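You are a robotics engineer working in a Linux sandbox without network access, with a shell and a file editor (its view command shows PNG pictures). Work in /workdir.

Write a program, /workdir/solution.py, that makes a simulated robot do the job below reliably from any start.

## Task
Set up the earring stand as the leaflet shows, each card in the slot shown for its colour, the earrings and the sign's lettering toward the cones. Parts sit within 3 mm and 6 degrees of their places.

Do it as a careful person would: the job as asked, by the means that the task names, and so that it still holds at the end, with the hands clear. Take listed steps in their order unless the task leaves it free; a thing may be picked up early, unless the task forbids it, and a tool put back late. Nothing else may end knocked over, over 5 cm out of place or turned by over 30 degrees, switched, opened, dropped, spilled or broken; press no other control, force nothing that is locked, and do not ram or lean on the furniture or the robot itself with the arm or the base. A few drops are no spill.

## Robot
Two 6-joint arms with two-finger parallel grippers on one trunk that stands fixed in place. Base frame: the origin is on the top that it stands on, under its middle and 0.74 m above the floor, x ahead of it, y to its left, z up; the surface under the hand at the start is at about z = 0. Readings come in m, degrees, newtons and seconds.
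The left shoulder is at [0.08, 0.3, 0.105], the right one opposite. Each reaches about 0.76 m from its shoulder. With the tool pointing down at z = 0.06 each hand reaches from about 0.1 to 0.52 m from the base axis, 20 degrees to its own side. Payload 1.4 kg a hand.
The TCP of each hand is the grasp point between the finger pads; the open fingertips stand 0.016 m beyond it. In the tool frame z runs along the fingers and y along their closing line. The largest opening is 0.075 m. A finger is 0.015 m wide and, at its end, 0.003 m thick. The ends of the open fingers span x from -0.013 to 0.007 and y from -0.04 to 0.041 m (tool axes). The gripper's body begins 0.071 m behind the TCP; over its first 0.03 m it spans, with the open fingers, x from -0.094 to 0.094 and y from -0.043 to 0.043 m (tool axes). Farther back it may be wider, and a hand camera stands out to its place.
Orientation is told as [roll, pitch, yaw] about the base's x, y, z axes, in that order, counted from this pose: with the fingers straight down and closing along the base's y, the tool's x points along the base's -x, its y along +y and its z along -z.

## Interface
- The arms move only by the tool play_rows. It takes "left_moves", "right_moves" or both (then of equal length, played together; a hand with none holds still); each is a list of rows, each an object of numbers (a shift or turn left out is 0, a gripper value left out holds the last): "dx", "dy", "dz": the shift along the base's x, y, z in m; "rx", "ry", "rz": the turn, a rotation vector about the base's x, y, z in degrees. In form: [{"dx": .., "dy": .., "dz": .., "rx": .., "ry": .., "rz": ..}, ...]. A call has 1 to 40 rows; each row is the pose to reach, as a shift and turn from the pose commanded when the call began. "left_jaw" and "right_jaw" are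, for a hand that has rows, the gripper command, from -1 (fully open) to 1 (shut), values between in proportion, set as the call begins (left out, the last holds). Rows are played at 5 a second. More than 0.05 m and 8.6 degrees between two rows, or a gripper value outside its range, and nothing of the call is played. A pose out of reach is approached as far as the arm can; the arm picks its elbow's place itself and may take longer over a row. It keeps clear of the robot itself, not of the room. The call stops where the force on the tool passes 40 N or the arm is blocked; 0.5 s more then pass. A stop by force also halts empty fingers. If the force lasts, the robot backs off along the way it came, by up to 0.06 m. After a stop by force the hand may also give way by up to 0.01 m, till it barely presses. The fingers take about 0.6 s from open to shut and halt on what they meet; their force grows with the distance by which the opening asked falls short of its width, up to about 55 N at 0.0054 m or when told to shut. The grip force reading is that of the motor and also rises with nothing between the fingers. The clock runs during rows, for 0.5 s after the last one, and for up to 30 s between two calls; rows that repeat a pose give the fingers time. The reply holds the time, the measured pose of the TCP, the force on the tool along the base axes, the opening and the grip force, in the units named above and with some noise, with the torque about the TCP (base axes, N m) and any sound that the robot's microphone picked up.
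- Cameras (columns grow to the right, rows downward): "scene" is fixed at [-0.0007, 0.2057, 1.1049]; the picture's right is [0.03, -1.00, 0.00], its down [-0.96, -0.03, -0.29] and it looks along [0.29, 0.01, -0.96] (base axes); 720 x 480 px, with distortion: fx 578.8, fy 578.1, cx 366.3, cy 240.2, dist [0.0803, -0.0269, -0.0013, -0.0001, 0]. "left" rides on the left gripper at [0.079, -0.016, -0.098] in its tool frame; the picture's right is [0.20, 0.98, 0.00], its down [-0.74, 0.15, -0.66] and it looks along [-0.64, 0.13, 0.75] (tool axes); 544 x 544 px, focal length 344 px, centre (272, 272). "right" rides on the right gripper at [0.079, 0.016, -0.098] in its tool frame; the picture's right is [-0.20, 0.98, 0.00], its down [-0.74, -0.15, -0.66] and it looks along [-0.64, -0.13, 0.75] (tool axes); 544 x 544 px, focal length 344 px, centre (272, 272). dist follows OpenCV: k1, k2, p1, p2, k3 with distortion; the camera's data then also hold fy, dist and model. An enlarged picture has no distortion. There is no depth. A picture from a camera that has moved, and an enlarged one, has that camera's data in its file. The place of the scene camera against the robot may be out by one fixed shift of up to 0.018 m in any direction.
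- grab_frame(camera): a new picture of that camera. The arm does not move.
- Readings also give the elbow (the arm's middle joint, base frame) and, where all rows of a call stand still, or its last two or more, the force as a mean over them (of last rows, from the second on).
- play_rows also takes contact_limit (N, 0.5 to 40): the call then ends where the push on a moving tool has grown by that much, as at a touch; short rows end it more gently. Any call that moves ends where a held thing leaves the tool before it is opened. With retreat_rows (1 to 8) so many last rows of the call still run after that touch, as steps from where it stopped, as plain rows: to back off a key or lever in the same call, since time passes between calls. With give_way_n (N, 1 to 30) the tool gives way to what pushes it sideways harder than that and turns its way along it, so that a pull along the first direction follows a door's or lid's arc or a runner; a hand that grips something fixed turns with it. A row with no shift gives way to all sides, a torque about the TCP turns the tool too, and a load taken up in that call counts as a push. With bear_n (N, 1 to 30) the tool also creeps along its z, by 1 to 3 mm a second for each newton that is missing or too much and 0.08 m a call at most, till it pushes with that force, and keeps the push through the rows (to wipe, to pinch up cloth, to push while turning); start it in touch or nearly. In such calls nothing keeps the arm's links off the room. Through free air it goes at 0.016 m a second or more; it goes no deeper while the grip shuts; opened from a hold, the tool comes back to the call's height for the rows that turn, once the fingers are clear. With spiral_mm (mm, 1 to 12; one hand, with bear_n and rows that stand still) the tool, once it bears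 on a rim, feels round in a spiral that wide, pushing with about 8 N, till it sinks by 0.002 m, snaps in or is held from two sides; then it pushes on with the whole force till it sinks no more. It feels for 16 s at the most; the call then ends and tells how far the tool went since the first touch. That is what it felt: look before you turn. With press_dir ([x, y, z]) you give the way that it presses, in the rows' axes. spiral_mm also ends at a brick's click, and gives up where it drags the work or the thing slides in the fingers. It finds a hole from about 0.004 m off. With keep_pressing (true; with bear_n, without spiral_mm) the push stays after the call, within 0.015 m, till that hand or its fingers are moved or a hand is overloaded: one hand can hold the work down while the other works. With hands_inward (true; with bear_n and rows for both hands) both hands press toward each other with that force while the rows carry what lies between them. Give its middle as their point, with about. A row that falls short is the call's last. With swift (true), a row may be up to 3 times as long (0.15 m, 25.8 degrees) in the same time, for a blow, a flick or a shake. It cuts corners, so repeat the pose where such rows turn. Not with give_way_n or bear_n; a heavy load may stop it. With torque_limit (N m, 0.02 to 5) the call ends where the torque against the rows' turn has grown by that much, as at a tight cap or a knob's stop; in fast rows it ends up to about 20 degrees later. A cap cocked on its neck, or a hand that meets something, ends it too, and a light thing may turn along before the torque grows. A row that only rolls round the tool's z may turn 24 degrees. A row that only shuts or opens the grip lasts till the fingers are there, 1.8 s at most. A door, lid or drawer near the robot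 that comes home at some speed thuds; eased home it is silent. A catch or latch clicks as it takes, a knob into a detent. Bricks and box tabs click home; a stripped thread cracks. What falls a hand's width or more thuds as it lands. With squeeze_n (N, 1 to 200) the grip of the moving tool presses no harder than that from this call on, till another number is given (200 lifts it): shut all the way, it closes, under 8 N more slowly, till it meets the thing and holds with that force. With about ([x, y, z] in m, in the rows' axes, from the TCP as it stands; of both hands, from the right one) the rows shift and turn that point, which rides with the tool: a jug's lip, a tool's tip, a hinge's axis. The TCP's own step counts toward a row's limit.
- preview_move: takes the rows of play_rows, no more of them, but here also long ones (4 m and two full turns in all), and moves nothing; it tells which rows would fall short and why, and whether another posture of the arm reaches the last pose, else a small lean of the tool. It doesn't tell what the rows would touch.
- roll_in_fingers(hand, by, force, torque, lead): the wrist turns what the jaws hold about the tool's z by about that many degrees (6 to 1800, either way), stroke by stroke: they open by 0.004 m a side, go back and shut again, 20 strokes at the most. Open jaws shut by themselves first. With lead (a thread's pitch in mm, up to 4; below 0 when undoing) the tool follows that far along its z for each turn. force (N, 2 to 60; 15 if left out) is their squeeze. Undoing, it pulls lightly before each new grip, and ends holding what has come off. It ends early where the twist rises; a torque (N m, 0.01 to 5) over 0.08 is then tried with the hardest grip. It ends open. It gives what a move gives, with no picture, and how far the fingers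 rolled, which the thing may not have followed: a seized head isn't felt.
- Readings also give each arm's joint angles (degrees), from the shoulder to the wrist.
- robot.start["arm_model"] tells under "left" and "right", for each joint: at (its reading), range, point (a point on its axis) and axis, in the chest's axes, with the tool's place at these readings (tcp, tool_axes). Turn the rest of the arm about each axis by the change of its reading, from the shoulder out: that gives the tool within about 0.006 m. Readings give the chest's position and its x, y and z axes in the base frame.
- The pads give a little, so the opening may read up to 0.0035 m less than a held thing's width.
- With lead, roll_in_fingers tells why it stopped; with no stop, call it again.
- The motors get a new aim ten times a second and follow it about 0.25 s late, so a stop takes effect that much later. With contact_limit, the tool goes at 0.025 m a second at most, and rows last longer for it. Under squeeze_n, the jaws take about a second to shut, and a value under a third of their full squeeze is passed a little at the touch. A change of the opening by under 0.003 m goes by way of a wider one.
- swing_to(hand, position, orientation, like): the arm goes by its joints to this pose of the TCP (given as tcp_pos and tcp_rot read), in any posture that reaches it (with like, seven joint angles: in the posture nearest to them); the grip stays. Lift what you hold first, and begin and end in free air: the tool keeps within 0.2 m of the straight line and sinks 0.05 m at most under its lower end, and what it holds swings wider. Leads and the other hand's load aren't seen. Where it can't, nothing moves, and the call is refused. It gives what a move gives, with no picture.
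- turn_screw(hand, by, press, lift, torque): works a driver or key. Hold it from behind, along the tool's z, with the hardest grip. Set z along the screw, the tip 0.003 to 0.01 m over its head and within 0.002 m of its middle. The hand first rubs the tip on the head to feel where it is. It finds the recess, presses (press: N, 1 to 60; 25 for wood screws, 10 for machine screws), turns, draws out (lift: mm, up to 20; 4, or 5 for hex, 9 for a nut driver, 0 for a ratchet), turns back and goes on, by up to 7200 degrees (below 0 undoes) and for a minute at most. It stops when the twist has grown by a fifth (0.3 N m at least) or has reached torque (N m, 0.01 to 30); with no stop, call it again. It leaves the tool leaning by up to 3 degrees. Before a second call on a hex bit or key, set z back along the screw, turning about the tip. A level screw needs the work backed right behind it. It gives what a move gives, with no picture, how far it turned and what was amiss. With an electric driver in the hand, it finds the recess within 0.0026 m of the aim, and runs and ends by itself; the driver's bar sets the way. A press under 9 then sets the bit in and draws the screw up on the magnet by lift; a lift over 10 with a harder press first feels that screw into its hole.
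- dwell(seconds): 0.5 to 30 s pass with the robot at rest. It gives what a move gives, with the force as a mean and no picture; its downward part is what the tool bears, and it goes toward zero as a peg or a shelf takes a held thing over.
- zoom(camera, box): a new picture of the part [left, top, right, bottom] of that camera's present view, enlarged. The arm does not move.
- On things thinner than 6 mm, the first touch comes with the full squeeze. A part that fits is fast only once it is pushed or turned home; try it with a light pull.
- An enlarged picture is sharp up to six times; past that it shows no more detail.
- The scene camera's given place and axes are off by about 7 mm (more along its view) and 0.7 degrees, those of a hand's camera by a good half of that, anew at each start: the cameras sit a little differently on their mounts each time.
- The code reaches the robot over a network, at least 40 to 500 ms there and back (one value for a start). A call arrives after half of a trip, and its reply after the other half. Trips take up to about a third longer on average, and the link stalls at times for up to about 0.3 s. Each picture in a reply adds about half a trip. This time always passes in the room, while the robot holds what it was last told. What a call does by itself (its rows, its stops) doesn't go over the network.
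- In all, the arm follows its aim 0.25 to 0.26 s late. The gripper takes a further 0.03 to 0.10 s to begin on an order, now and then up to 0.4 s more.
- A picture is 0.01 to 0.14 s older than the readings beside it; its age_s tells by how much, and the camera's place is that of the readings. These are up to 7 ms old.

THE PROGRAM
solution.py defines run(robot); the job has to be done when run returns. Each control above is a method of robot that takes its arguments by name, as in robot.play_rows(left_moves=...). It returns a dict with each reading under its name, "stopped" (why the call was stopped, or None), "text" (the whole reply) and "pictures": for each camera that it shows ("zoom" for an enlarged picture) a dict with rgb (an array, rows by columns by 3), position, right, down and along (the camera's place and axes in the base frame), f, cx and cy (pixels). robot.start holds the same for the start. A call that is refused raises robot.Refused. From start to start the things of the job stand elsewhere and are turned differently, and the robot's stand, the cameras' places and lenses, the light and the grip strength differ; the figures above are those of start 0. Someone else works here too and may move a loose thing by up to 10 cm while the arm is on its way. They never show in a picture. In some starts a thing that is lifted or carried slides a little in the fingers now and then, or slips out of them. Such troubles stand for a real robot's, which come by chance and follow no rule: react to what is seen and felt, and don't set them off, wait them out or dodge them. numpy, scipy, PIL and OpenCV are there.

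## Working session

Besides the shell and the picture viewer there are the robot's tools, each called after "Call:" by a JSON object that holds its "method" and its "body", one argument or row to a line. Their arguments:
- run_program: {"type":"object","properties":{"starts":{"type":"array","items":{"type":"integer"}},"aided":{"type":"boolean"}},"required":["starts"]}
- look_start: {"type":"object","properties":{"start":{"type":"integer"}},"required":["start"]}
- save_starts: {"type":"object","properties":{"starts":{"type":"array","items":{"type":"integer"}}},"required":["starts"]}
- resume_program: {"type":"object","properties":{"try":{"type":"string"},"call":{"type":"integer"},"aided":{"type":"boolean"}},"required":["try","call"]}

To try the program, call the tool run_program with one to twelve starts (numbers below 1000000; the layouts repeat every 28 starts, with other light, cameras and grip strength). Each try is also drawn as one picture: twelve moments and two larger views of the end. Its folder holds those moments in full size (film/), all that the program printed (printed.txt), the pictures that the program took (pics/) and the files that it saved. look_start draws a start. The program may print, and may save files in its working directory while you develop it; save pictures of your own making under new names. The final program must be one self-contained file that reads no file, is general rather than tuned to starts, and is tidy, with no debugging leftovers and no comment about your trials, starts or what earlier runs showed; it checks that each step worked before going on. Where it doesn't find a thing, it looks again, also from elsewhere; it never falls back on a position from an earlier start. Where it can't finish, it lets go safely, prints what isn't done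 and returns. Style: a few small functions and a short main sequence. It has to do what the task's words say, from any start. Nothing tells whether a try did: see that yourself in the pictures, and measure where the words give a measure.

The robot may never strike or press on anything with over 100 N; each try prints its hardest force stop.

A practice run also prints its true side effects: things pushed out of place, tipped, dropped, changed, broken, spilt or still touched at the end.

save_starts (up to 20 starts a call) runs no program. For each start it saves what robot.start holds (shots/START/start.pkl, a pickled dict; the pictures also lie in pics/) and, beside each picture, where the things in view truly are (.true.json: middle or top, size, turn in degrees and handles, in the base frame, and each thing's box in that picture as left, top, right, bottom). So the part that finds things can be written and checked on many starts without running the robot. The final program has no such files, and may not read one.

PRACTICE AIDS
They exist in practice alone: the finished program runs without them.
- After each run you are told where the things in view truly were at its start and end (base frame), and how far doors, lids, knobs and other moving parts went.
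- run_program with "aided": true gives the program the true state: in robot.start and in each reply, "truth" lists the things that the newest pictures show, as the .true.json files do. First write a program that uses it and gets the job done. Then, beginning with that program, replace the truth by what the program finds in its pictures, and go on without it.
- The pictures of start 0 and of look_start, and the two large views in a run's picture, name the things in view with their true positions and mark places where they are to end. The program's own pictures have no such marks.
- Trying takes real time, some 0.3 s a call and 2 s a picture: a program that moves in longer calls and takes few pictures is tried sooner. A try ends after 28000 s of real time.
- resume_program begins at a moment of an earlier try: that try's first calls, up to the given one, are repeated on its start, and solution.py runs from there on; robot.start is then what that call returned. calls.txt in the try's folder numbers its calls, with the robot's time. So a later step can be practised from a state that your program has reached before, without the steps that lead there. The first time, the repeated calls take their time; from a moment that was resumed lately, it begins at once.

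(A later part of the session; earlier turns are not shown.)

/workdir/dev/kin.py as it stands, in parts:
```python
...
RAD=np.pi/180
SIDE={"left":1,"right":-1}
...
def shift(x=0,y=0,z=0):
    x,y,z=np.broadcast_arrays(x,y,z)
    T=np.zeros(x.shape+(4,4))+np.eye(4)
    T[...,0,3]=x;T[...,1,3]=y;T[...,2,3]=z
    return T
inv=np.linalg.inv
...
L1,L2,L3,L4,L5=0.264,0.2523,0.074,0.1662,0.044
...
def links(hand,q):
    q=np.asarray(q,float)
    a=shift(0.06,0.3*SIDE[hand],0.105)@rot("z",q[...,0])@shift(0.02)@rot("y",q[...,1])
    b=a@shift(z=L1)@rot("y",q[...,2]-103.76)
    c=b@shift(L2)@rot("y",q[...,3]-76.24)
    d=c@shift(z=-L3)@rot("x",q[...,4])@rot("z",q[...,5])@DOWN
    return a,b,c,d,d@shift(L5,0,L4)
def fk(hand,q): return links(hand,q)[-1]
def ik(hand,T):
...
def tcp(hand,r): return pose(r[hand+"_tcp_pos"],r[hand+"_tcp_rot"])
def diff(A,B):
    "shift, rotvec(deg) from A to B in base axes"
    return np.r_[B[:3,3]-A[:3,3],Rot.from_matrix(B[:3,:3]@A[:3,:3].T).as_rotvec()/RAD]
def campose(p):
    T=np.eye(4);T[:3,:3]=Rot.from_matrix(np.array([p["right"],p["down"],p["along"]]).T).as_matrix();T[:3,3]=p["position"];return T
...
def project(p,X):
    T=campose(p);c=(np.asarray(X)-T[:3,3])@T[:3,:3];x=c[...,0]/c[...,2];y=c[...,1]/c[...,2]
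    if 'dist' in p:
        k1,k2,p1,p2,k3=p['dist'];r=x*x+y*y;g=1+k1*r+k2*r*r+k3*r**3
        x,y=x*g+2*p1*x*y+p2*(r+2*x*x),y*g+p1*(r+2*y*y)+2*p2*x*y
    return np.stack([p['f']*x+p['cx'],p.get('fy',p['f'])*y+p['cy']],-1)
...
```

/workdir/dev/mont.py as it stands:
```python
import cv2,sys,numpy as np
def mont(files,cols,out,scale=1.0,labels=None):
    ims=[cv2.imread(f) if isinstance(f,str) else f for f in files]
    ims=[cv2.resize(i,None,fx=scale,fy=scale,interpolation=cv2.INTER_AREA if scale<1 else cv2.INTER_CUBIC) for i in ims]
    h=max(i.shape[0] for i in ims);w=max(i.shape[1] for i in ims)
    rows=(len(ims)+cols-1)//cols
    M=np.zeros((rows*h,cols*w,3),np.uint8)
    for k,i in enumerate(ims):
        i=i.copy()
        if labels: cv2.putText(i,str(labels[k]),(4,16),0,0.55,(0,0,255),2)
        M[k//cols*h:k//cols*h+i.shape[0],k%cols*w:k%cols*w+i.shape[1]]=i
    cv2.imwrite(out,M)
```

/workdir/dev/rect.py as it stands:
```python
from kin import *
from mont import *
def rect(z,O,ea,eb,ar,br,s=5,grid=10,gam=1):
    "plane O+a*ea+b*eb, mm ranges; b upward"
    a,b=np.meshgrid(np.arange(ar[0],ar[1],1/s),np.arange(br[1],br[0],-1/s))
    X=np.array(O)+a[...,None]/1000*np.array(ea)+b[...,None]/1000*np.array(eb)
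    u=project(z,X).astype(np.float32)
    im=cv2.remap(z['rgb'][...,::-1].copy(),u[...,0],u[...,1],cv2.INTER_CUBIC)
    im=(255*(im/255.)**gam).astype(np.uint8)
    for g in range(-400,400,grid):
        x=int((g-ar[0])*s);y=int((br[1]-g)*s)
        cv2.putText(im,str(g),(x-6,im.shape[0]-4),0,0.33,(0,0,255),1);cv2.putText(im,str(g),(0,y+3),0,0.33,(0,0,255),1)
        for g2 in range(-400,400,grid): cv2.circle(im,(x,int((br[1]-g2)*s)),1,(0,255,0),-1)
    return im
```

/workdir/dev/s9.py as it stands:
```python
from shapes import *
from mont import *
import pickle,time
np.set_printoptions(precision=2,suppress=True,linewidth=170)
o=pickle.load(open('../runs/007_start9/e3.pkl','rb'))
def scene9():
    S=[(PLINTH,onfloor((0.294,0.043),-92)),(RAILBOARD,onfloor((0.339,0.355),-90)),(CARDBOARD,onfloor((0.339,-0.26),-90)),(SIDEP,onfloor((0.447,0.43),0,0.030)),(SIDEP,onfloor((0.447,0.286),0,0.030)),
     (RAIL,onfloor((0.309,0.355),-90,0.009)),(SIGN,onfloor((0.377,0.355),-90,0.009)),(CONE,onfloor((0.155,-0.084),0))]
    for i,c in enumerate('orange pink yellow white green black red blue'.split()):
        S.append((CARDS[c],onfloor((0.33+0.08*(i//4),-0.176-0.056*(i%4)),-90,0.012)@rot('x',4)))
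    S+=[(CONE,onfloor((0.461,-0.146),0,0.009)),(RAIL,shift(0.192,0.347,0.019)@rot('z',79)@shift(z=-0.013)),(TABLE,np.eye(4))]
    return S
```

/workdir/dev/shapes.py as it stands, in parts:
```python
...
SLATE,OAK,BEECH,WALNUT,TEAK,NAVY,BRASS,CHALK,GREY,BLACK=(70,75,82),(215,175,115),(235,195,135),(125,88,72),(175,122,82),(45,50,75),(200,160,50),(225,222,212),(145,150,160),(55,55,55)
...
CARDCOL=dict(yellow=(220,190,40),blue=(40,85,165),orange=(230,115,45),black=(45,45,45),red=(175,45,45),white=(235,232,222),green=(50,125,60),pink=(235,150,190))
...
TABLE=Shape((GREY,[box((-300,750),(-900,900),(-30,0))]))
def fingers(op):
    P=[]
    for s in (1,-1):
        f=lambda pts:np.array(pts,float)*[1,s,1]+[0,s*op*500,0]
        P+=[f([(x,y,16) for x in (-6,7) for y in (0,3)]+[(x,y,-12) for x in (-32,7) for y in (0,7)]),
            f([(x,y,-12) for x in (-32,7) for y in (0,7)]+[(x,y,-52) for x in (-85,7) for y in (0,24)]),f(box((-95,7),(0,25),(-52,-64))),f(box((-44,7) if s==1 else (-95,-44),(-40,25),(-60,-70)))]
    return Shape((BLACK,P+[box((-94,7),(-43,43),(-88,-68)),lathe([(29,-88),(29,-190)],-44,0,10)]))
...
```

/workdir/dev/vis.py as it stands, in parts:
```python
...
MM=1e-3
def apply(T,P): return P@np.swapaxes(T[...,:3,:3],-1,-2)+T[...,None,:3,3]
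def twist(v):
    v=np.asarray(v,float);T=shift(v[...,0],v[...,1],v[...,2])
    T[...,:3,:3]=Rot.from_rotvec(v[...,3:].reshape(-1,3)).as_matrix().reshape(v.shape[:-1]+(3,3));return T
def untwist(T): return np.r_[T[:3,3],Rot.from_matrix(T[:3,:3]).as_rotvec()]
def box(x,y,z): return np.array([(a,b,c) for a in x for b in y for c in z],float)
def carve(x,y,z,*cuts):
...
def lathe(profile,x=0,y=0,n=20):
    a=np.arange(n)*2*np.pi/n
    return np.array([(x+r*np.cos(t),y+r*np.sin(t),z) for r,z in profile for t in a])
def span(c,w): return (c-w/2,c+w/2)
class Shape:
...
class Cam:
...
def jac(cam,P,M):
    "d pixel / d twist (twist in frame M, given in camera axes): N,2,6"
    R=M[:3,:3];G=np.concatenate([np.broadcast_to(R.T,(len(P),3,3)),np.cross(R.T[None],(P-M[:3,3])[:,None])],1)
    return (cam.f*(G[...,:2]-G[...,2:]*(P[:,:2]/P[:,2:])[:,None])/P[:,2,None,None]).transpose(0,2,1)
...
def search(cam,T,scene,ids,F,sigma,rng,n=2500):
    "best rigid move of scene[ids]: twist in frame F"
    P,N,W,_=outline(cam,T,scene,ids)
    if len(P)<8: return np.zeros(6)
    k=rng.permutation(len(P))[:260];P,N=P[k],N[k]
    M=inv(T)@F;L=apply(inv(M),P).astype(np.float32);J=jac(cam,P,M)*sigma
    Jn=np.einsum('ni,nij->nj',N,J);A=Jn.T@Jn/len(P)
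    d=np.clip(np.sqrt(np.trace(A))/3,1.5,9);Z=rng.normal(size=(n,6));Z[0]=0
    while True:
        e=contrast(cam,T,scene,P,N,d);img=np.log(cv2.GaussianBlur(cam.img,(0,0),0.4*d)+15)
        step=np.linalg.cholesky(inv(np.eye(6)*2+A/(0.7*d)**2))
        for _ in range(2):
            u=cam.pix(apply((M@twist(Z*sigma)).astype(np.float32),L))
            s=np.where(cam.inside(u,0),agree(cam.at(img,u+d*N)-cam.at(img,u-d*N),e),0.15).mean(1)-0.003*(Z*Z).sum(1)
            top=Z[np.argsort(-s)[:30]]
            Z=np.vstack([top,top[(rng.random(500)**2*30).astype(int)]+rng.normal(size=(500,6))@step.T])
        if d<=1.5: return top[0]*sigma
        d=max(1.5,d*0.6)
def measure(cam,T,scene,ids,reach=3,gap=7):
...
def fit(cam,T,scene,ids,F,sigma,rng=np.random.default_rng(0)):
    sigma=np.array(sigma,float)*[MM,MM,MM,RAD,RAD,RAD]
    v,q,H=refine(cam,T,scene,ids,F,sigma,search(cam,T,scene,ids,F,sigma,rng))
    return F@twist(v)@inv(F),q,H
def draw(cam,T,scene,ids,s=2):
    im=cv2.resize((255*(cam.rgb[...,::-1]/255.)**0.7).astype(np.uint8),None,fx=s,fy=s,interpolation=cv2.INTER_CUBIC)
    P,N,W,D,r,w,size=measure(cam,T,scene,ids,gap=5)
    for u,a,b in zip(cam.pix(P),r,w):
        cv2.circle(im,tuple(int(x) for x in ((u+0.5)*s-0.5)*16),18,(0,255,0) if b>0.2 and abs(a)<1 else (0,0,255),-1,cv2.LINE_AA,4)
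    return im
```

View /workdir/v/a.png

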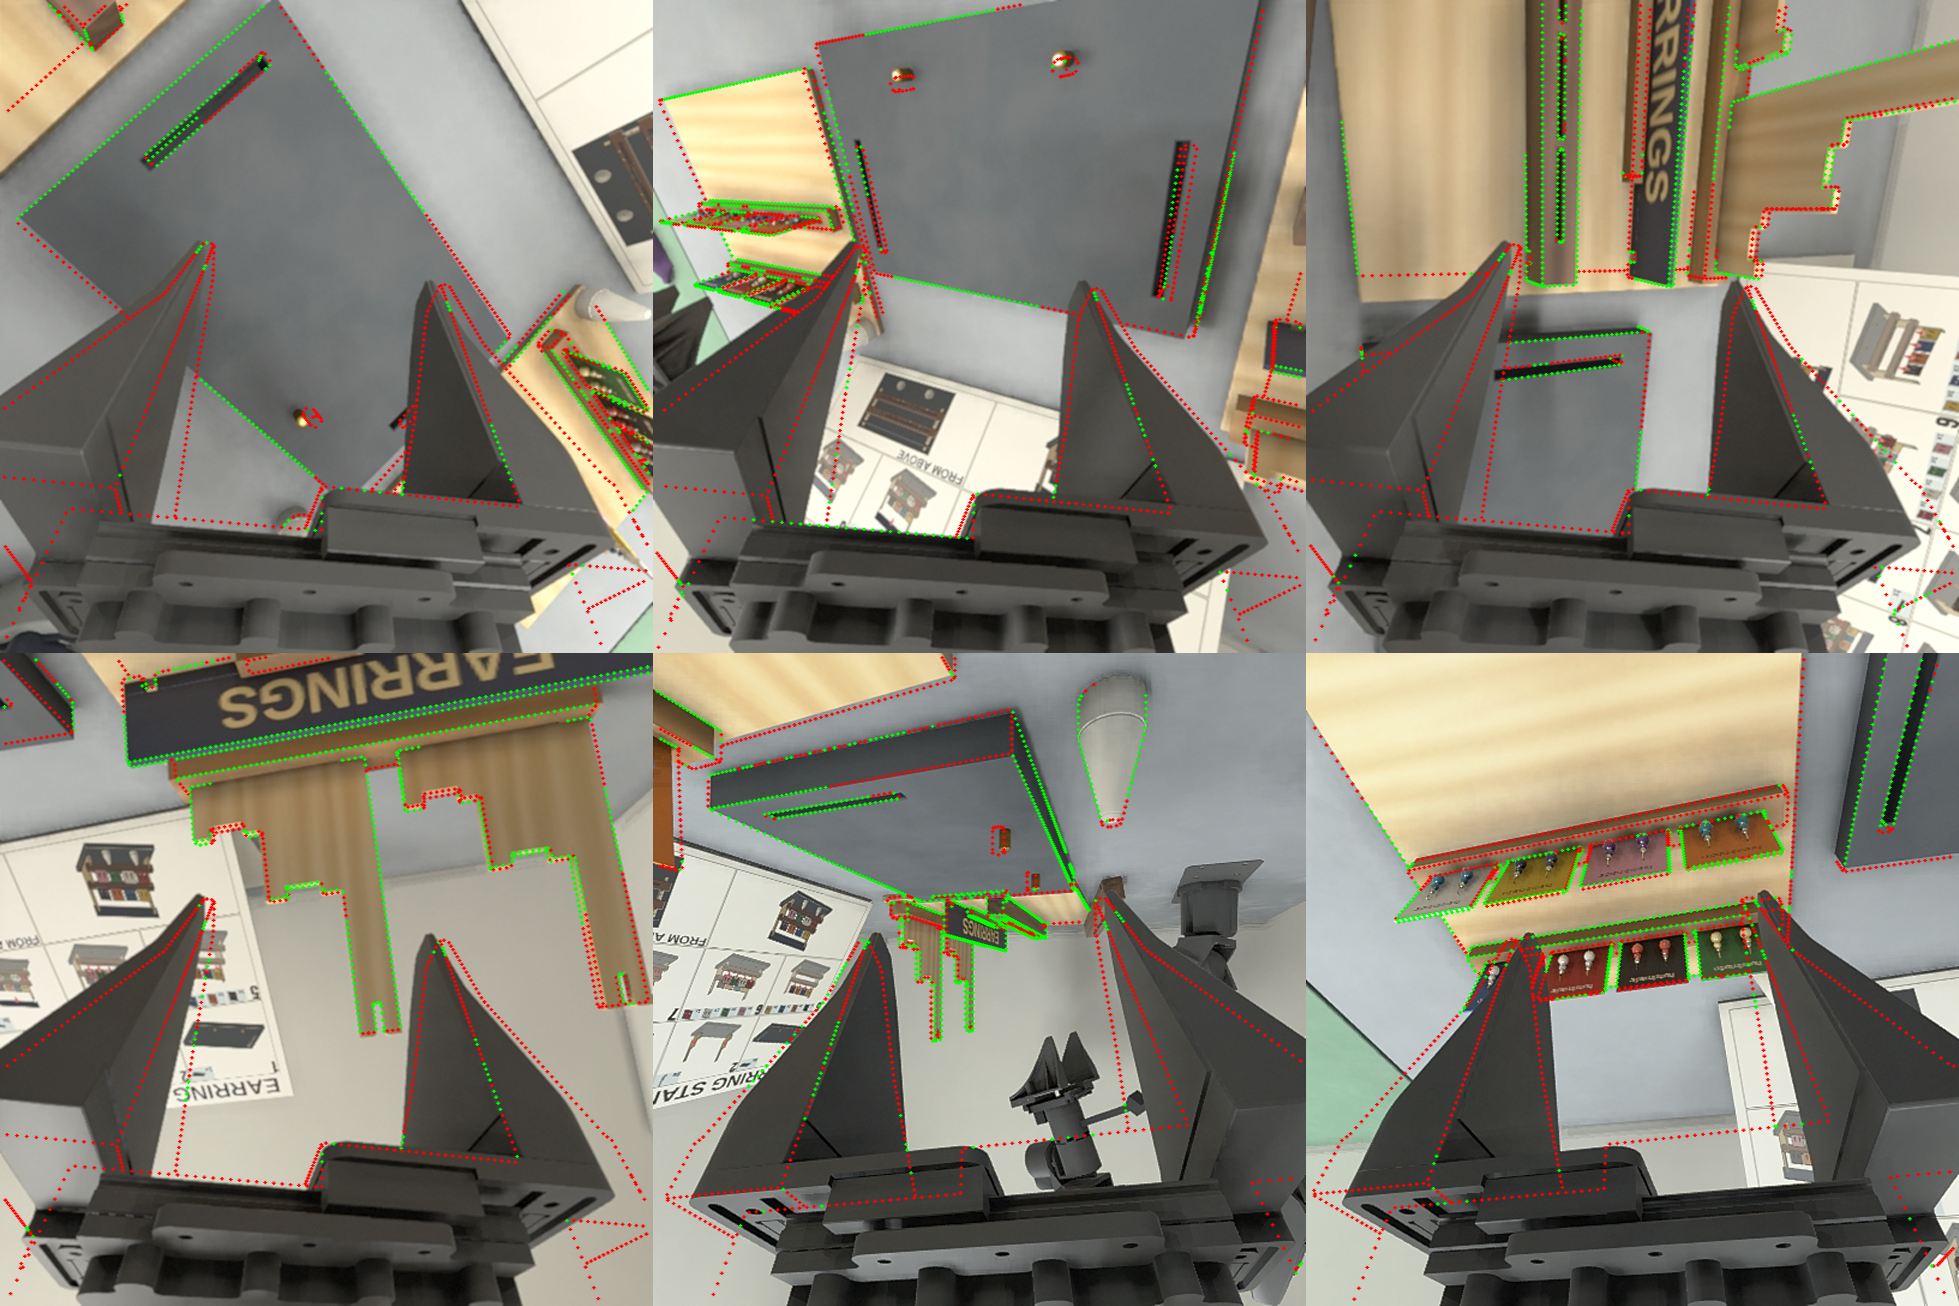

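```bash
cd /workdir/dev; cat > ba.py <<'E'
from shapes import *
from mont import *
import scipy.sparse as sp, scipy.sparse.linalg as spl, pickle, time
np.set_printoptions(precision=2,suppress=True,linewidth=170)
def verts(groups): return np.vstack([np.asarray(p,float)*MM for c,ps in groups for p in ps])
def bundle(make,par,objs,views,iters=6,fixed=(),intr=False,mincon=0.0):
    """objs: list of [name,T,sigma6]; views: list of dict(cam,T,extra scene,objs idx optional, sigma)"""
    names=[k for k in par if k not in fixed];p0=dict(par);T0=[o[1].copy() for o in objs];K=np.zeros(4)
    for v in views: v.setdefault('T0',v['T'].copy())
    for it in range(iters):
        G=make(par);SH={k:Shape(*g) for k,g in G.items()};V={k:verts(g) for k,g in G.items()}
        dV={k:[] for k in G}
        for n in names:
            G2=make({**par,n:par[n]+0.01})
            for k in G:
                v2=verts(G2[k]);dV[k].append((v2-V[k])/0.01 if v2.shape==V[k].shape else V[k]*0)
        dV={k:np.array(v) for k,v in dV.items()}
        EI={k:np.linalg.norm(SH[k].edges[:,:2,None]-V[k],axis=-1).argmin(-1) for k in G}
        nv,no,npar=len(views),len(objs),len(names);n=6*nv+6*no+npar+4
        Js,rs,ws=[],[],[]
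        for a,v in enumerate(views):
            cam=v['cam'];sel=v.get('objs',range(no));S=[(SH[objs[j][0]],objs[j][1]) for j in sel]+v['extra'](v['T'])
            P,N,W,D,r,w,size=measure(cam,v['T'],S,range(len(sel)),4 if it<iters//2 else 2.5,gap=6)
            w=w*(size>=mincon)
            J=np.zeros((len(P),n),np.float32)
            J[:,6*a:6*a+6]=-np.einsum('ni,nij->nj',N,jac(cam,P,np.eye(4)))*[MM,MM,MM,RAD,RAD,RAD]
            for jj,j in enumerate(sel):
                k=np.flatnonzero(W==jj)
                if not len(k): continue
                M=inv(v['T'])@objs[j][1];Jo=np.einsum('ni,nij->nj',N[k],jac(cam,P[k],M))
                J[k,6*nv+6*j:6*nv+6*j+6]=Jo*[MM,MM,MM,RAD,RAD,RAD]
                nm=objs[j][0];e=SH[nm].edges;L=apply(inv(M),P[k]);d=e[:,1]-e[:,0]
                t=np.clip(((L[:,None]-e[:,0])*d).sum(-1)/(d*d).sum(-1),0,1);ei=np.linalg.norm(e[:,0]+t[...,None]*d-L[:,None],axis=-1).argmin(1);t=t[np.arange(len(k)),ei]
                dL=dV[nm][:,EI[nm][ei,0]]*(1-t)[:,None]+dV[nm][:,EI[nm][ei,1]]*t[:,None]
                J[k,6*nv+6*no:-4]=np.einsum('pnk,nk->np',dL,Jo[:,:3])
            if intr:
                x=P[:,:2]/P[:,2:];J[:,-4]=(N*x).sum(1);J[:,-3:-1]=N;J[:,-1]=(N*x).sum(1)*(x*x).sum(1)
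            Js.append(sp.csr_matrix(J));rs.append(r);ws.append(w*np.clip(0.25/P[:,2],0.2,1));v['q']=((w>0.2)&(abs(r)<1)).mean() if len(w) else 0
        J=sp.vstack(Js).astype(float);r=np.concatenate(rs);w=np.concatenate(ws)
        U=np.array([MM]*3+[RAD]*3)
        sig=np.r_[np.concatenate([v.get('sigma',[30]*3+[10]*3) for v in views]),np.concatenate([o[2] for o in objs]),[5.]*npar,[5]*4]
        cur=np.r_[np.concatenate([untwist(inv(v['T0'])@v['T'])/U for v in views]),np.concatenate([untwist(inv(t)@o[1])/U for t,o in zip(T0,objs)]),[par[k]-p0[k] for k in names],[0]*4]
        dz=np.zeros(n)
        for c in ((3,2,1.5) if it<iters//2 else (1.5,1,0.7,0.5)):
            k=w/(1+((r-J@dz)/c)**2)**2;H=(J.T@sp.diags(k)@J).toarray()+np.diag(1/sig**2)
            dz=np.linalg.solve(H,J.T@(k*r)-cur/sig**2)
        for a,v in enumerate(views): v['T']=v['T']@twist(dz[6*a:6*a+6]*U)
        for j,o in enumerate(objs): o[1]=o[1]@twist(dz[6*nv+6*j:6*nv+6*j+6]*U)
        for i,k in enumerate(names): par[k]+=dz[6*nv+6*no+i]
        print(it,'med',np.median(abs(r[w>0.2])).round(3),'q',np.mean([v['q'] for v in views]).round(3),dz[-4:],flush=True)
    sd=np.sqrt(np.diag(inv(H)))[6*nv+6*no:-4]
    print(' '.join('%s=%.2f(%.2f)'%(k,par[k],s) for k,s in zip(names,sd)))
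    return SH
PAR=dict(ph=20,sx=120,sw=7.5,s0=-22,s1=68,sd=2,px=56,py=-66,pr=4,pt=36,
 st=6,post=36,step=-13,h1=40,h2=88,n2=11,n1=-37,nw=23.5,nd=7,tn=48.5,tw=5,td=164,top=182,
 rn=7.5,rd=7,rnx=120,rsl=51,rsw=4,rsd=15,rp=56,gn=7.5,gd=8,gx=120,gt=4,
 cr=14,ch=14,ct=4,cz=54,bx=260,by=260,bz=9,kl=270,ky=108,kw=26,kz=29,ml=130,m0=28,m1=35.5,m2=40.5,m3=48,mz=21,
 cbx=260,cby=260,ql=244,qw=18,qy0=-9,qy1=71,qz=23,qs=51,qt=4,cw=48,cth=1.6,chh=64)
def make(p):
    class P: pass
    P.__dict__
    g=type('g',(),p)
    G=dict(plinth=[(SLATE,carve(span(0,280),span(0,184),(0,g.ph),*[(span(x,g.sw),(g.s0,g.s1),(g.sd,99)) for x in (-g.sx,g.sx)])),(BRASS,[lathe([(g.pr,g.ph),(g.pr,g.pt)],x,g.py,12) for x in (-g.px,g.px)])],
    side=[(OAK,carve(span(0,g.st),span(0,122),(0,g.top),((-9,9),(-99,g.post),(g.h2,300)),((-9,9),(-99,g.step),(g.h1,300)),((-9,9),span(g.n2,g.nw),(g.h2-g.nd,300)),((-9,9),span(g.n1,g.nw),(g.h1-g.nd,300)),((-9,9),span(g.tn,g.tw),(g.td,300))))],
    rail=[(WALNUT,carve(span(0,270),span(0,22),(0,26),*[(span(x,g.rn),(-20,20),(-1,g.rd)) for x in (-g.rnx,g.rnx)],*[(span(x*g.rp,g.rsl),span(0,g.rsw),(g.rsd,29)) for x in (-1.5,-.5,.5,1.5)]))],
    sign=[(NAVY,carve(span(0,270),span(0,g.gt),(0,48),*[(span(x,g.gn),(-20,20),(-1,g.gd)) for x in (-g.gx,g.gx)]))],
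    cone=[(CHALK,[lathe([(g.cr,0),(g.cr,g.ch),(g.ct,g.cz)])])],
    rb=[(BEECH,[box(span(0,g.bx),span(0,g.by),(0,g.bz))]),(TEAK,[box(span(0,g.kl),span(g.ky,g.kw),(g.bz,g.kz)),box(span(0,g.ml),(g.m0,g.m1),(g.bz,g.mz)),box(span(0,g.ml),(g.m2,g.m3),(g.bz,g.mz))])],
    cb=[(BEECH,[box(span(0,g.cbx),span(0,g.cby),(0,g.bz))]),(TEAK,sum([carve(span(0,g.ql),span(y,g.qw),(g.bz,g.qz),*[(span(x,g.qs),span(y,g.qt),(12,29)) for x in (-84,-28,28,84)]) for y in (g.qy0,g.qy1)],[]))])
    for k,c in CARDCOL.items(): G[k]=[(c,[box(span(0,g.cw),span(0,g.cth),(0,g.chh))])]
    return G
E
cat > ba1.py <<'E'
from ba import *
from s9 import o,scene9
S=scene9();G=fingers(0.075);GR=Shape((BLACK,[p*[1e3,-1e3,1e3] for p in G.pieces]))
nm='plinth rb cb side side rail sign cone orange pink yellow white green black red blue cone rail'.split()
fl=[1,1,.01,.001,.001,1];fr=[3,3,3,3,3,3]
sg=[fl,fl,fl,fr,fr,[1,1,2,.001,.001,1],fr,[1,1,.01,.001,.001,.001]]+[fr]*8+[[1,1,1,.001,.001,.001],[5]*3+[10]*3]
objs=[[n,s[1],g] for n,s,g in zip(nm,S,sg)]
views=[]
for i,(h,tag,q,r,pic) in enumerate(o):
    if pic is None or tag=='fine': continue
    cam=Cam(pic);Tt=tcp(h,r);ct=inv(cam.T)@Tt
    extra=lambda T,ct=ct,h=h:[(TABLE,np.eye(4)),(G if h=='left' else GR,T@ct)]
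    X,ql,H=fit(cam,cam.T,S[:-1]+extra(cam.T),list(range(16)),Tt,[6,6,6,3,3,3])
    views.append(dict(cam=cam,T=inv(X)@cam.T,extra=extra,i=i))
par=dict(PAR)
SH=bundle(make,par,objs,views,10,intr=True)
print([(v['i'],round(v['q'],2)) for v in views])
for ob in objs: print(ob[0],ob[1][:3,3]*1e3,Rot.from_matrix(ob[1][:3,:3]).as_euler('xyz',True))
pickle.dump((par,objs,{v['i']:v['T'] for v in views}),open('ba1.pkl','wb'))
ims=[]
for v in views:
    if v['i'] in (0,3,108,111,120,132): ims.append(draw(v['cam'],v['T'],[(SH[a[0]],a[1]) for a in objs]+v['extra'](v['T']),range(len(objs)),1.2))
mont(ims,3,'../v/a.png')
E
time python3 ba1.py | sed 's/np.float64//g'
```

```text
0 med 0.717 q 0.548 [-0.51  0.11 -0.17 -0.53]
1 med 0.391 q 0.747 [-0.64  0.18 -0.06 -0.62]
2 med 0.415 q 0.757 [-0.55  0.24 -0.04 -0.51]
3 med 0.405 q 0.765 [-0.54  0.19 -0.05 -0.51]
4 med 0.389 q 0.763 [-0.51  0.21 -0.01 -0.46]
5 med 0.37 q 0.789 [-0.31  0.21  0.1  -0.46]
6 med 0.347 q 0.785 [-0.35  0.21  0.08 -0.38]
7 med 0.344 q 0.791 [-0.41  0.2   0.03 -0.45]
8 med 0.344 q 0.784 [-0.33  0.26  0.12 -0.48]
9 med 0.365 q 0.788 [-0.34  0.27  0.11 -0.58]
ph=19.53(0.05) sx=120.14(0.03) sw=6.84(0.04) s0=-25.58(0.10) s1=65.63(0.13) sd=-0.42(0.39) px=56.02(0.09) py=-66.06(0.07) pr=2.95(0.05) pt=33.11(0.17) st=6.17(0.09) post=35.44(0.08) step=-14.75(0.08) h1=37.68(0.16) h2=87.90(0.17) n2=10.11(0.14) n1=-38.12(0.13) nw=23.55(0.18) nd=8.02(0.09) tn=48.18(0.13) tw=5.26(0.22) td=163.54(0.35) top=182.95(0.21) rn=7.38(4.48) rd=0.83(0.16) rnx=120.24(2.30) rsl=51.38(0.20) rsw=4.49(0.05) rsd=0.18(0.73) rp=56.38(0.09) gn=7.65(0.23) gd=8.54(0.25) gx=120.29(0.13) gt=3.71(0.05) cr=14.29(0.09) ch=12.19(0.57) ct=4.08(0.08) cz=51.24(0.20) bx=258.32(0.66) by=256.90(0.71) bz=6.58(0.07) kl=280.34(0.31) ky=109.73(0.36) kw=27.90(0.18)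 kz=23.66(0.10) ml=139.99(0.31) m0=27.67(0.36) m1=37.33(0.36) m2=42.09(0.51) m3=51.44(0.38) mz=17.58(0.12) cbx=259.98(0.23) cby=259.77(0.22) ql=241.05(0.27) qw=21.88(0.08) qy0=-4.93(0.11) qy1=75.34(0.12) qz=20.29(0.09) qs=50.41(0.35) qt=3.80(0.12) cw=47.83(0.09) cth=1.40(0.04) chh=60.95(1.04)
[(0, (0.73)), (1, (0.78)), (2, (0.75)), (3, (0.58)), (4, (0.74)), (5, (0.8)), (6, (0.77)), (7, (0.74)), (8, (0.76)), (9, (0.78)), (10, (0.76)), (11, (0.64)), (12, (0.79)), (13, (0.64)), (14, (0.73)), (15, (0.8)), (16, (0.66)), (17, (0.79)), (18, (0.81)), (19, (0.81)), (20, (0.81)), (21, (0.87)), (22, (0.57)), (107, (0.7)), (108, (0.86)), (109, (0.9)), (110, (0.85)), (111, (0.94)), (112, (0.92)), (113, (0.89)), (114, (0.88)), (115, (0.83)), (116, (0.85)), (117, (0.83)), (118, (0.78)), (119, (0.81)), (120, (0.85)), (121, (0.78)), (122, (0.86)), (123, (0.82)), (124, (0.82)), (125, (0.86)), (126, (0.85)), (127, (0.83)), (128, (0.79)), (129, (0.88)), (130, (0.82)), (131, (0.82)), (132, (0.84)), (133, (0.53)), (134, (0.83)), (135, (0.71)), (136, (0.73))]
plinth [293.51  43.25   0.  ] [ -0.    -0.   -92.61]
rb [338.35 355.54   0.  ] [  0.    -0.   -90.07]
cb [ 338.12 -260.57   -0.  ] [  0.    -0.   -90.08]
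side [448.31 430.7   26.4 ] [-0.03 -0.1  -0.26]
side [447.83 286.21  26.54] [-0.05  0.02 -0.2 ]
rail [309.57 355.37   6.35] [ -0.    -0.   -90.13]
sign [377.99 355.38   6.08] [  0.37  -0.13 -90.17]
cone [153.86 -84.11  -0.  ] [ 0. -0. -0.]
orange [ 333.13 -175.89   12.75] [  3.75   0.02 -90.2 ]
pink [ 333.73 -232.48   10.56] [  4.43  -0.66 -90.16]
yellow [ 332.96 -288.1    10.86] [  3.88  -0.33 -90.42]
white [ 331.58 -344.21   13.27] [  2.68  -0.45 -90.26]
green [ 413.3  -176.19   12.77] [  3.8    0.04 -90.15]
black [ 412.72 -232.26   12.7 ] [  3.13  -0.08 -89.47]
red [ 413.21 -288.51   12.05] [  3.33  -0.13 -90.33]
blue [ 413.09 -344.77   12.49] [  3.58  -0.09 -90.05]
cone [ 460.38 -146.45    8.59] [ 0. -0.  0.]
rail [194.08 347.35   3.55] [-9.44 -1.87 79.32]
real	2m15.614s
user	2m42.332s
sys	0m3.940s
```

```bash
cd /workdir/dev; cat > err1.py <<'E'
from s9 import *
from scipy.optimize import least_squares
par,objs,TT=pickle.load(open('ba1.pkl','rb'))
U=np.array([MM]*3+[RAD]*3)
def grav(h,q):
    a,b,c,d,e=links(h,q);m=[(a@[0,0,0.13,1],1.3),(b@[0.13,0,0,1],0.9),(c@[0,0,-0.04,1],0.7),(d@[0,0,0.07,1],0.9)]
    x5=c@shift(z=-L3);out=[0]
    for F,ax,k in ((a,1,0),(b,1,1),(c,1,2),(x5,0,3),(d,2,3)):
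        out.append(sum(np.cross(p[:3]-F[:3,3],[0,0,-9.81*w])@F[:3,ax] for p,w in m[k:]))
    return np.array(out)
for h in SIDE:
    I=[i for i in TT if o[i][0]==h and i not in (3,22,133)]
    Tt=np.array([tcp(h,o[i][3]) for i in I]);Cr=np.array([campose(o[i][4]) for i in I]);Ct=np.array([shift(z=0.0025)@TT[i] for i in I])
    q=ik(h,Tt);CT=inv(Tt[0])@Cr[0];g=np.array([grav(h,x) for x in q])
    dirn=np.array([np.sign(o[i][2]-o[i-1][2]) if len(o[i-1][2])==6 and o[i-1][0]==h else np.zeros(6) for i in I])
    dq=ik(h,Ct@inv(CT))-q
    if h=='left':
      for k in range(0,len(I),2): print(I[k],q[k].round(),dq[k],diff(Tt[k],Ct[k]@inv(CT))*[1e3,1e3,1e3,1,1,1])
    for name,f in (('off',lambda x:x[:6]),('off+grav',lambda x:x[:6]+x[12:18]*g),('+gsign',lambda x:x[:6]+x[12:18]*g+x[18:24]*np.tanh(g/0.1)),('+dir',lambda x:x[:6]+x[12:18]*g+x[24:30]*dirn),('+scale',lambda x:x[:6]+x[12:18]*g+x[30:36]*(q-q.mean(0))/57),('all',lambda x:x[:6]+x[12:18]*g+x[18:24]*np.tanh(g/0.1)+x[24:30]*dirn+x[30:36]*(q-q.mean(0))/57)):
        def res(x):
            T=twist(x[36:42]*U)@fk(h,q+f(x))@twist(x[6:12]*U)
            return np.array([untwist(inv(a)@b@inv(CT))/U for a,b in zip(T,Ct)])
        s=least_squares(lambda x:np.r_[(res(x)*[1,1,1,4,4,4]).ravel(),x*np.r_[[.2]*6,[.3]*3,[2]*3,[.2]*24,[.5]*3,[3]*3]],np.zeros(42),loss='soft_l1')
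        print(h,name,'rms',res(s.x).std(0));print('   ',*[s.x[k:k+6] for k in range(0,42,6) if abs(s.x[k:k+6]).max()>1e-3])
E
python3 err1.py
```

```text
0 [-70.   3. 104.  69.  32. -71.] [ 1.04  0.65 -0.66  1.83  0.98 -1.29] [ 5.4   6.85  2.27  2.72 -0.11 -0.  ]
2 [ -45.  -15.   99.   74.    0. -100.] [ 1.44  1.55 -1.75  2.62  0.09 -1.3 ] [ 2.89  7.23 -0.95  2.08  1.37  0.26]
5 [-58.   3.  84.  81.   9. -79.] [ 0.92  1.43 -1.91  2.82  0.63 -1.15] [ 3.77  6.93  1.18  2.58  0.67 -0.08]
7 [-46. -19. 115.  63.  -4. -70.] [ 2.15  1.24 -1.29  2.56  0.12 -1.96] [ 4.   10.7  -0.46  2.21  1.16  0.35]
9 [-54. -32. 118.  65.  15. -55.] [ 2.65  0.62 -0.63  1.71 -0.53 -2.63] [ 3.73 10.15 -0.57  2.34  0.88  0.15]
11 [-41.   6.  95.  69. -11.  -9.] [ 2.42  1.5  -1.59  3.15  0.16 -2.57] [ 6.06 14.46 -0.58  2.08  1.6  -0.04]
13 [-27.  17.  89.  78. -31. -11.] [ 1.38  1.91 -2.68  3.76  1.33 -1.46] [ 4.2  10.6   1.58  2.1   1.46  0.02]
15 [-18. -36. 118.  72. -26.  97.] [ 1.33  0.69 -0.3   2.79  0.18 -1.59] [-3.8   6.11 -5.43  1.45  2.15  0.1 ]
17 [-43.   0.  99.  68.  -2.  51.] [ 1.06  0.32 -0.53  2.88  0.89 -1.25] [-1.35 12.88 -0.68  2.6   1.19  0.01]
19 [-72. -22. 117.  70.  23. -19.] [ 2.53 -0.14 -0.17  1.88  0.35 -2.76] [ 6.86 13.04  2.2   2.82 -0.    0.14]
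21 [-40. -41. 130.  58.  -8. -21.] [ 3.93  0.97 -0.41  2.38 -1.12 -3.59] [ 2.56 12.97 -3.8   2.18  1.33  0.32]
108 [ -6.  -7. 109.  77. -12. -65.] [ 1.2   2.41 -2.86  2.63  0.45 -0.9 ] [2.72 6.15 3.82 0.62 1.95 0.32]
110 [-23. -26. 130.  42.  13. -13.] [ 1.66  0.84 -0.88  2.02 -0.59 -1.59] [-2.08  8.19 -1.39  1.23  2.01  0.04]
112 [ 11. -22. 118.  51. -19.  10.] [ 0.77  1.2  -0.89  2.33 -0.16 -0.52] [-4.58  2.52 -3.16 -0.4   2.44  0.27]
114 [-19. -12.  94.  69.  26. -10.] [ 0.89  0.86 -1.34  2.14 -0.08 -0.87] [-2.66  5.67  1.05  0.94  1.84  0.16]
116 [  -0.  -25.  112.   71.    6. -111.] [ 0.54  2.27 -2.18  1.98 -0.41 -0.18] [ 1.65  1.18 -0.07 -0.34  2.09  0.23]
left off rms [0.52 0.78 0.42 0.15 0.14 0.13]
    [0.07 0.29 0.39 2.31 0.17 0.34] [ 0.89  3.57 -5.24 -0.14 -0.07 -0.05] [ 9.9   2.81 -4.08  0.16 -0.76 -0.32]
left off+grav rms [0.44 0.73 0.35 0.12 0.09 0.11]
    [0.05 0.14 0.32 1.88 0.16 0.37] [ 0.81  3.56 -3.77 -0.14 -0.1  -0.05] [0.   0.05 0.09 0.48 0.82 0.  ] [10.65  2.7  -1.24  0.06 -0.98 -0.33]
left +gsign rms [0.43 0.7  0.36 0.12 0.09 0.11]
    [0.07 0.07 0.2  1.83 0.16 0.35] [ 0.85  3.53 -3.78 -0.14 -0.09 -0.05] [-0.    0.05  0.07  0.39  0.42 -0.  ] [-0.    0.07  0.2   0.11  0.1  -0.  ] [10.56  2.57 -1.18  0.05 -0.97 -0.33]
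left +dir rms [0.34 0.64 0.34 0.12 0.08 0.07]
    [0.05 0.21 0.41 1.83 0.16 0.37] [ 0.81  3.58 -4.21 -0.15 -0.11 -0.05] [-0.    0.06  0.07  0.47  0.87  0.  ] [-0.1  -0.01  0.02  0.02 -0.03 -0.03] [10.74  2.62 -1.29  0.03 -1.02 -0.33]
left +scale rms [0.43 0.73 0.36 0.12 0.08 0.11]
    [0.05 0.39 0.11 1.85 0.15 0.38] [ 0.83  3.56 -3.65 -0.15 -0.1  -0.05] [ 0.   -0.01  0.12  0.51  0.65 -0.  ] [-0.02  0.5   0.09  0.11 -0.12 -0.03] [10.61  2.77 -1.05  0.05 -1.   -0.33]
left all rms [0.32 0.59 0.34 0.12 0.07 0.06]
    [0.09 0.06 0.36 1.76 0.15 0.34] [ 0.85  3.55 -4.28 -0.15 -0.1  -0.05] [ 0.    0.08  0.03  0.4   0.41 -0.  ] [0.   0.06 0.36 0.1  0.16 0.  ] [-0.11 -0.01  0.02  0.02 -0.03 -0.02] [ 0.06 -0.14 -0.01 -0.02  0.09 -0.03] [10.86  2.39 -1.19  0.02 -1.03 -0.34]
right off rms [0.45 0.91 1.25 0.17 0.32 0.2 ]
    [-0.85 -0.02 -0.28  1.67  0.98  0.08] [-0.62 -3.31 -4.49  0.12 -0.35  0.04] [ 2.72 -0.52 -3.68 -0.27 -0.11  0.28]
right off+grav rms [0.45 0.91 1.19 0.17 0.31 0.21]
    [-0.89 -0.17 -0.63  1.61  1.04  0.1 ] [-0.67 -3.36 -3.69  0.15 -0.36  0.04] [ 0.    0.03  0.08  0.17  0.55 -0.  ] [ 2.89 -0.26 -2.31 -0.16 -0.17  0.31]
right +gsign rms [0.43 0.77 1.16 0.19 0.3  0.22]
    [-0.86 -0.34 -0.56  1.42  0.95  0.08] [-0.67 -3.4  -3.93  0.14 -0.37  0.04] [ 0.    0.02  0.2   0.04 -0.14  0.  ] [ 0.    0.22 -0.56  0.14  0.18 -0.  ] [ 2.68  0.06 -1.6  -0.1  -0.14  0.32]
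right +dir rms [0.44 0.85 1.09 0.18 0.31 0.16]
    [-0.87 -0.11 -0.83  1.64  1.08  0.1 ] [-0.71 -3.48 -3.94  0.17 -0.37  0.04] [-0.    0.04  0.11  0.09  0.64 -0.  ] [-0.11 -0.03  0.   -0.04 -0.01 -0.01] [ 2.81 -0.33 -2.57 -0.15 -0.21  0.3 ]
right +scale rms [0.44 0.76 1.2  0.16 0.31 0.17]
    [-0.88  2.46 -2.64  1.18  1.24  0.12] [-0.77 -3.57 -4.17  0.13 -0.36  0.04] [ 0.   -0.5   0.53  0.16  1.44 -0.  ] [-0.22  3.77 -0.2   0.11  0.52  0.06] [ 2.31 -0.28 -1.11 -0.21 -0.14  0.26]
right all rms [0.4  0.6  1.09 0.19 0.3  0.14]
    [-0.85  1.66 -1.2   1.19  1.04  0.08] [-0.79 -3.64 -4.53  0.14 -0.38  0.04] [-0.   -0.33  0.48 -0.09  0.22  0.  ] [ 0.    0.04 -1.2   0.15  0.16  0.  ] [-0.11 -0.03 -0.01 -0.02 -0.01 -0.04] [-0.09  2.62 -0.19 -0.04  0.14  0.07] [ 2.29  0.06 -1.14 -0.13 -0.15  0.29]
```

```bash
cd /workdir/dev
python3 - <<'E'
from s9 import *
c=np.zeros(3)
for i,x in enumerate(o):
    if x[1]=='step':T0=fk('left',x[2]);q0=x[2]
    if x[1]=='fine':
        c+=x[2]
        if i<66:
          qc=ik('left',shift(*c)@T0);qm=ik('left',tcp('left',x[3]))
          print((qc-q0)[:4],(qm-q0)[:4],(qc-qm)[:6])
E
```

```text
[ 0.12  0.17 -0.18  0.01] [ 0.01  0.03  0.08 -0.31] [ 0.11  0.13 -0.25  0.32 -0.03 -0.2 ]
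[ 0.24  0.34 -0.36  0.02] [ 0.18  0.16 -0.08 -0.28] [ 0.06  0.18 -0.28  0.3  -0.03 -0.16]
[ 0.36  0.51 -0.54  0.03] [ 0.29  0.25 -0.18 -0.28] [ 0.07  0.25 -0.36  0.31 -0.03 -0.17]
[ 0.48  0.67 -0.72  0.04] [ 0.36  0.58 -0.53 -0.25] [ 0.12  0.09 -0.19  0.3  -0.04 -0.22]
[ 0.6   0.84 -0.9   0.05] [ 0.45  0.58 -0.52 -0.25] [ 0.15  0.26 -0.37  0.31 -0.04 -0.24]
[ 0.72  1.01 -1.08  0.07] [ 0.62  0.77 -0.93  0.06] [ 0.1   0.25 -0.15  0.   -0.03 -0.2 ]
[ 0.84  1.18 -1.26  0.08] [ 0.75  0.96 -1.18  0.12] [ 0.09  0.23 -0.08 -0.04 -0.13 -0.19]
[ 0.95  1.35 -1.44  0.09] [ 1.05  1.15 -1.27  0.02] [-0.1   0.2  -0.17  0.07 -0.1  -0.  ]
[ 1.07  1.53 -1.63  0.11] [ 1.08  1.28 -1.44 -0.05] [-0.01  0.24 -0.19  0.15 -0.11 -0.09]
[ 1.18  1.7  -1.81  0.12] [ 1.12  1.55 -1.77  0.02] [ 0.06  0.15 -0.04  0.1  -0.12 -0.16]
[ 1.07  1.53 -1.63  0.11] [ 1.09  1.55 -1.77  0.02] [-0.03 -0.02  0.14  0.09 -0.11 -0.07]
[ 0.95  1.35 -1.44  0.09] [ 1.01  1.51 -1.74  0.04] [-0.06 -0.15  0.3   0.05 -0.08  0.06]
[ 0.84  1.18 -1.26  0.08] [ 0.97  1.39 -1.51  0.02] [-0.13 -0.21  0.25  0.06 -0.07  0.13]
[ 0.72  1.01 -1.08  0.07] [ 0.93  1.21 -1.45  0.24] [-0.21 -0.2   0.37 -0.17 -0.06  0.2 ]
[ 0.6   0.84 -0.9   0.05] [ 0.82  1.17 -1.36  0.19] [-0.22 -0.33  0.46 -0.14 -0.06  0.22]
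[ 0.48  0.67 -0.72  0.04] [ 0.62  0.96 -1.06  0.3 ] [-0.14 -0.28  0.35 -0.26 -0.08  0.13]
[ 0.36  0.51 -0.54  0.03] [ 0.62  0.96 -1.06  0.3 ] [-0.25 -0.45  0.53 -0.27 -0.06  0.25]
[ 0.24  0.34 -0.36  0.02] [ 0.49  0.63 -0.46  0.13] [-0.25 -0.3   0.11 -0.11  0.04  0.25]
[ 0.12  0.17 -0.18  0.01] [ 0.42  0.53 -0.45  0.12] [-0.29 -0.36  0.27 -0.11  0.05  0.29]
[0. 0. 0. 0.] [ 0.2   0.32 -0.09  0.07] [-0.2  -0.32  0.09 -0.07  0.03  0.2 ]
[-0.12 -0.17  0.18 -0.01] [ 0.09  0.21 -0.09  0.07] [-0.21 -0.38  0.26 -0.08  0.03  0.21]
[-0.24 -0.34  0.35 -0.02] [-0.03 -0.13  0.32  0.01] [-0.22 -0.21  0.03 -0.03  0.14  0.21]
[-0.37 -0.5   0.53 -0.03] [-0.25 -0.09  0.23  0.06] [-0.12 -0.41  0.29 -0.08  0.12  0.12]
[-0.49 -0.67  0.7  -0.03] [-0.44 -0.31  0.4   0.01] [-0.05 -0.36  0.3  -0.05  0.11  0.05]
[-0.37 -0.5   0.53 -0.03] [-0.34 -0.4   0.53  0.06] [-0.03 -0.11 -0.   -0.09  0.09 -0.07]
[-0.24 -0.34  0.35 -0.02] [-0.28 -0.34  0.45  0.09] [ 0.03  0.01 -0.1  -0.11  0.08 -0.13]
[-0.12 -0.17  0.18 -0.01] [-0.17 -0.21  0.13  0.08] [ 0.05  0.04  0.05 -0.09  0.07 -0.14]
[0. 0. 0. 0.] [-0.03 -0.2   0.12  0.08] [ 0.03  0.2  -0.12 -0.08  0.08 -0.13]
[ 0.15 -0.14  0.14 -0.01] [ 0.04 -0.2   0.1   0.1 ] [ 0.11  0.06  0.05 -0.11 -0.04 -0.21]
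[ 0.3  -0.27  0.29 -0.01] [ 0.11 -0.3   0.18  0.02] [ 0.19  0.03  0.11 -0.03 -0.05 -0.29]
[ 0.45 -0.41  0.43 -0.02] [ 0.37 -0.23  0.38  0.05] [ 0.08 -0.18  0.05 -0.07 -0.03 -0.18]
[ 0.6  -0.55  0.57 -0.02] [ 0.64 -0.43  0.48  0.06] [-0.04 -0.11  0.09 -0.08 -0.01 -0.06]
[ 0.75 -0.68  0.71 -0.03] [ 0.77 -0.51  0.71 -0.01] [-0.02 -0.17 -0.   -0.02 -0.02 -0.08]
[ 0.9  -0.82  0.85 -0.03] [ 0.82 -0.67  0.79 -0.02] [ 0.09 -0.15  0.06 -0.01 -0.13 -0.18]
[ 1.05 -0.95  0.99 -0.04] [ 1.13 -0.83  1.02  0.  ] [-0.08 -0.13 -0.03 -0.04 -0.11 -0.02]
[ 1.21 -1.08  1.13 -0.04] [ 1.2  -1.    1.07  0.03] [ 0.01 -0.08  0.06 -0.08 -0.12 -0.11]
[ 1.36 -1.22  1.27 -0.05] [ 1.33 -1.11  1.34 -0.03] [ 0.03 -0.11 -0.07 -0.02 -0.13 -0.13]
[ 1.52 -1.35  1.41 -0.05] [ 1.56 -1.03  1.24  0.09] [-0.05 -0.32  0.17 -0.14 -0.12 -0.05]
[ 1.36 -1.22  1.27 -0.05] [ 1.49 -1.02  1.23  0.09] [-0.13 -0.2   0.04 -0.14 -0.11  0.03]
[ 1.21 -1.08  1.13 -0.04] [ 1.4  -1.1   1.33 -0.03] [-0.2   0.01 -0.2  -0.01 -0.07  0.2 ]
[ 1.05 -0.95  0.99 -0.04] [ 1.3  -1.07  1.14  0.03] [-0.24  0.12 -0.14 -0.07 -0.06  0.24]
[ 0.9  -0.82  0.85 -0.03] [ 1.03 -1.09  1.16  0.03] [-0.13  0.27 -0.3  -0.06 -0.08  0.13]
[ 0.75 -0.68  0.71 -0.03] [ 1.01 -0.87  0.98 -0.01] [-0.26  0.19 -0.27 -0.02 -0.06  0.26]
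```

```bash
cd /workdir/dev; python3 - <<'E'
from rect import *
import pickle,json
ims=[];L=(0,1,4,10,13,16,22,26,27,15,18,11)
for s in L:
    p=pickle.load(open(f'../shots/{s}/start.pkl','rb'))['pictures']['scene']
    a,b=np.meshgrid(np.arange(1.0,-0.7,-0.003),np.arange(0.9,-0.2,-0.003))
    u=project(p,np.stack([b,a,0*a],-1)).astype(np.float32)
    im=cv2.remap(p['rgb'][...,::-1].copy(),u[...,0],u[...,1],cv2.INTER_LINEAR)
    for y in range(-6,10):
        for x in range(-1,9): cv2.circle(im,(int((1-y/10)/.003),int((.9-x/10)/.003)),1+(x==0 or y==0),(0,0,255),-1)
    ims.append(im)
mont(ims,3,'../v/a.png',1,L)
for s in range(28):
    t={x['name']:x for x in json.load(open(f'../shots/{s}/pics/000_scene.true.json'))['things']}
    print(s,[(k[:3],t[k]['centre'][:2],t[k]['yaw']) for k in ('orange display card','green display card') if k in t],end='; ')
E
```

```text
0 [('ora', [0.328, 0.024], -90.0), ('gre', [0.408, 0.024], -90.0)]; 1 [('ora', [0.328, -0.176], -90.0), ('gre', [0.408, -0.176], -90.0)]; 2 [('ora', [0.328, 0.024], -90.0), ('gre', [0.408, 0.024], -90.0)]; 3 [('ora', [0.328, 0.024], -90.0), ('gre', [0.408, 0.024], -90.0)]; 4 [('ora', [0.328, -0.076], -90.0), ('gre', [0.408, -0.076], -90.0)]; 5 [('ora', [0.328, -0.076], -90.0), ('gre', [0.408, -0.076], -90.0)]; 6 [('ora', [0.328, -0.176], -90.0), ('gre', [0.408, -0.176], -90.0)]; 7 [('ora', [0.328, -0.176], -90.0), ('gre', [0.408, -0.176], -90.0)]; 8 [('ora', [0.328, 0.024], -90.0), ('gre', [0.408, 0.024], -90.0)]; 9 [('ora', [0.328, -0.176], -90.0), ('gre', [0.408, -0.176], -90.0)]; 10 [('ora', [0.328, -0.176], -90.0), ('gre', [0.408, -0.176], -90.0)]; 11 [('ora', [0.278, -0.026], -90.0), ('gre', [0.358, -0.026], -90.0)]; 12 [('ora', [0.328, -0.076], -90.0), ('gre', [0.408, -0.076], -90.0)]; 13 [('ora', [0.328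, 0.024], -90.0), ('gre', [0.408, 0.024], -90.0)]; 14 [('ora', [0.328, -0.176], -90.0), ('gre', [0.408, -0.176], -90.0)]; 15 [('ora', [0.328, -0.126], -90.0), ('gre', [0.408, -0.126], -90.0)]; 16 [('ora', [0.328, -0.276], -90.0), ('gre', [0.408, -0.276], -90.0)]; 17 [('ora', [0.328, 0.024], -90.0), ('gre', [0.408, 0.024], -90.0)]; 18 [('ora', [0.328, -0.076], -90.0), ('gre', [0.408, -0.076], -90.0)]; 19 [('ora', [0.328, 0.024], -90.0), ('gre', [0.408, 0.024], -90.0)]; 20 [('ora', [0.328, 0.024], -90.0), ('gre', [0.408, 0.024], -90.0)]; 21 [('ora', [0.328, -0.176], -90.0), ('gre', [0.408, -0.176], -90.0)]; 22 [('ora', [0.328, -0.276], -90.0), ('gre', [0.408, -0.276], -90.0)]; 23 [('ora', [0.328, -0.076], -90.0), ('gre', [0.408, -0.076], -90.0)]; 24 [('ora', [0.343, 0.022], -93.0), ('gre', [0.423, 0.018], -93.0)]; 25 [('ora', [0.328, -0.176], -90.0), ('gre', [0.408, -0.176], -90.0)]; 26 [('ora', [0.328, -0.076], -90.0), ('gre', [0.408, -0.076], -90.0)]; 27 [('ora', [0.328, 0.024], -90.0), ('gre', [0.408, 0.024], -90.0)]; 
```

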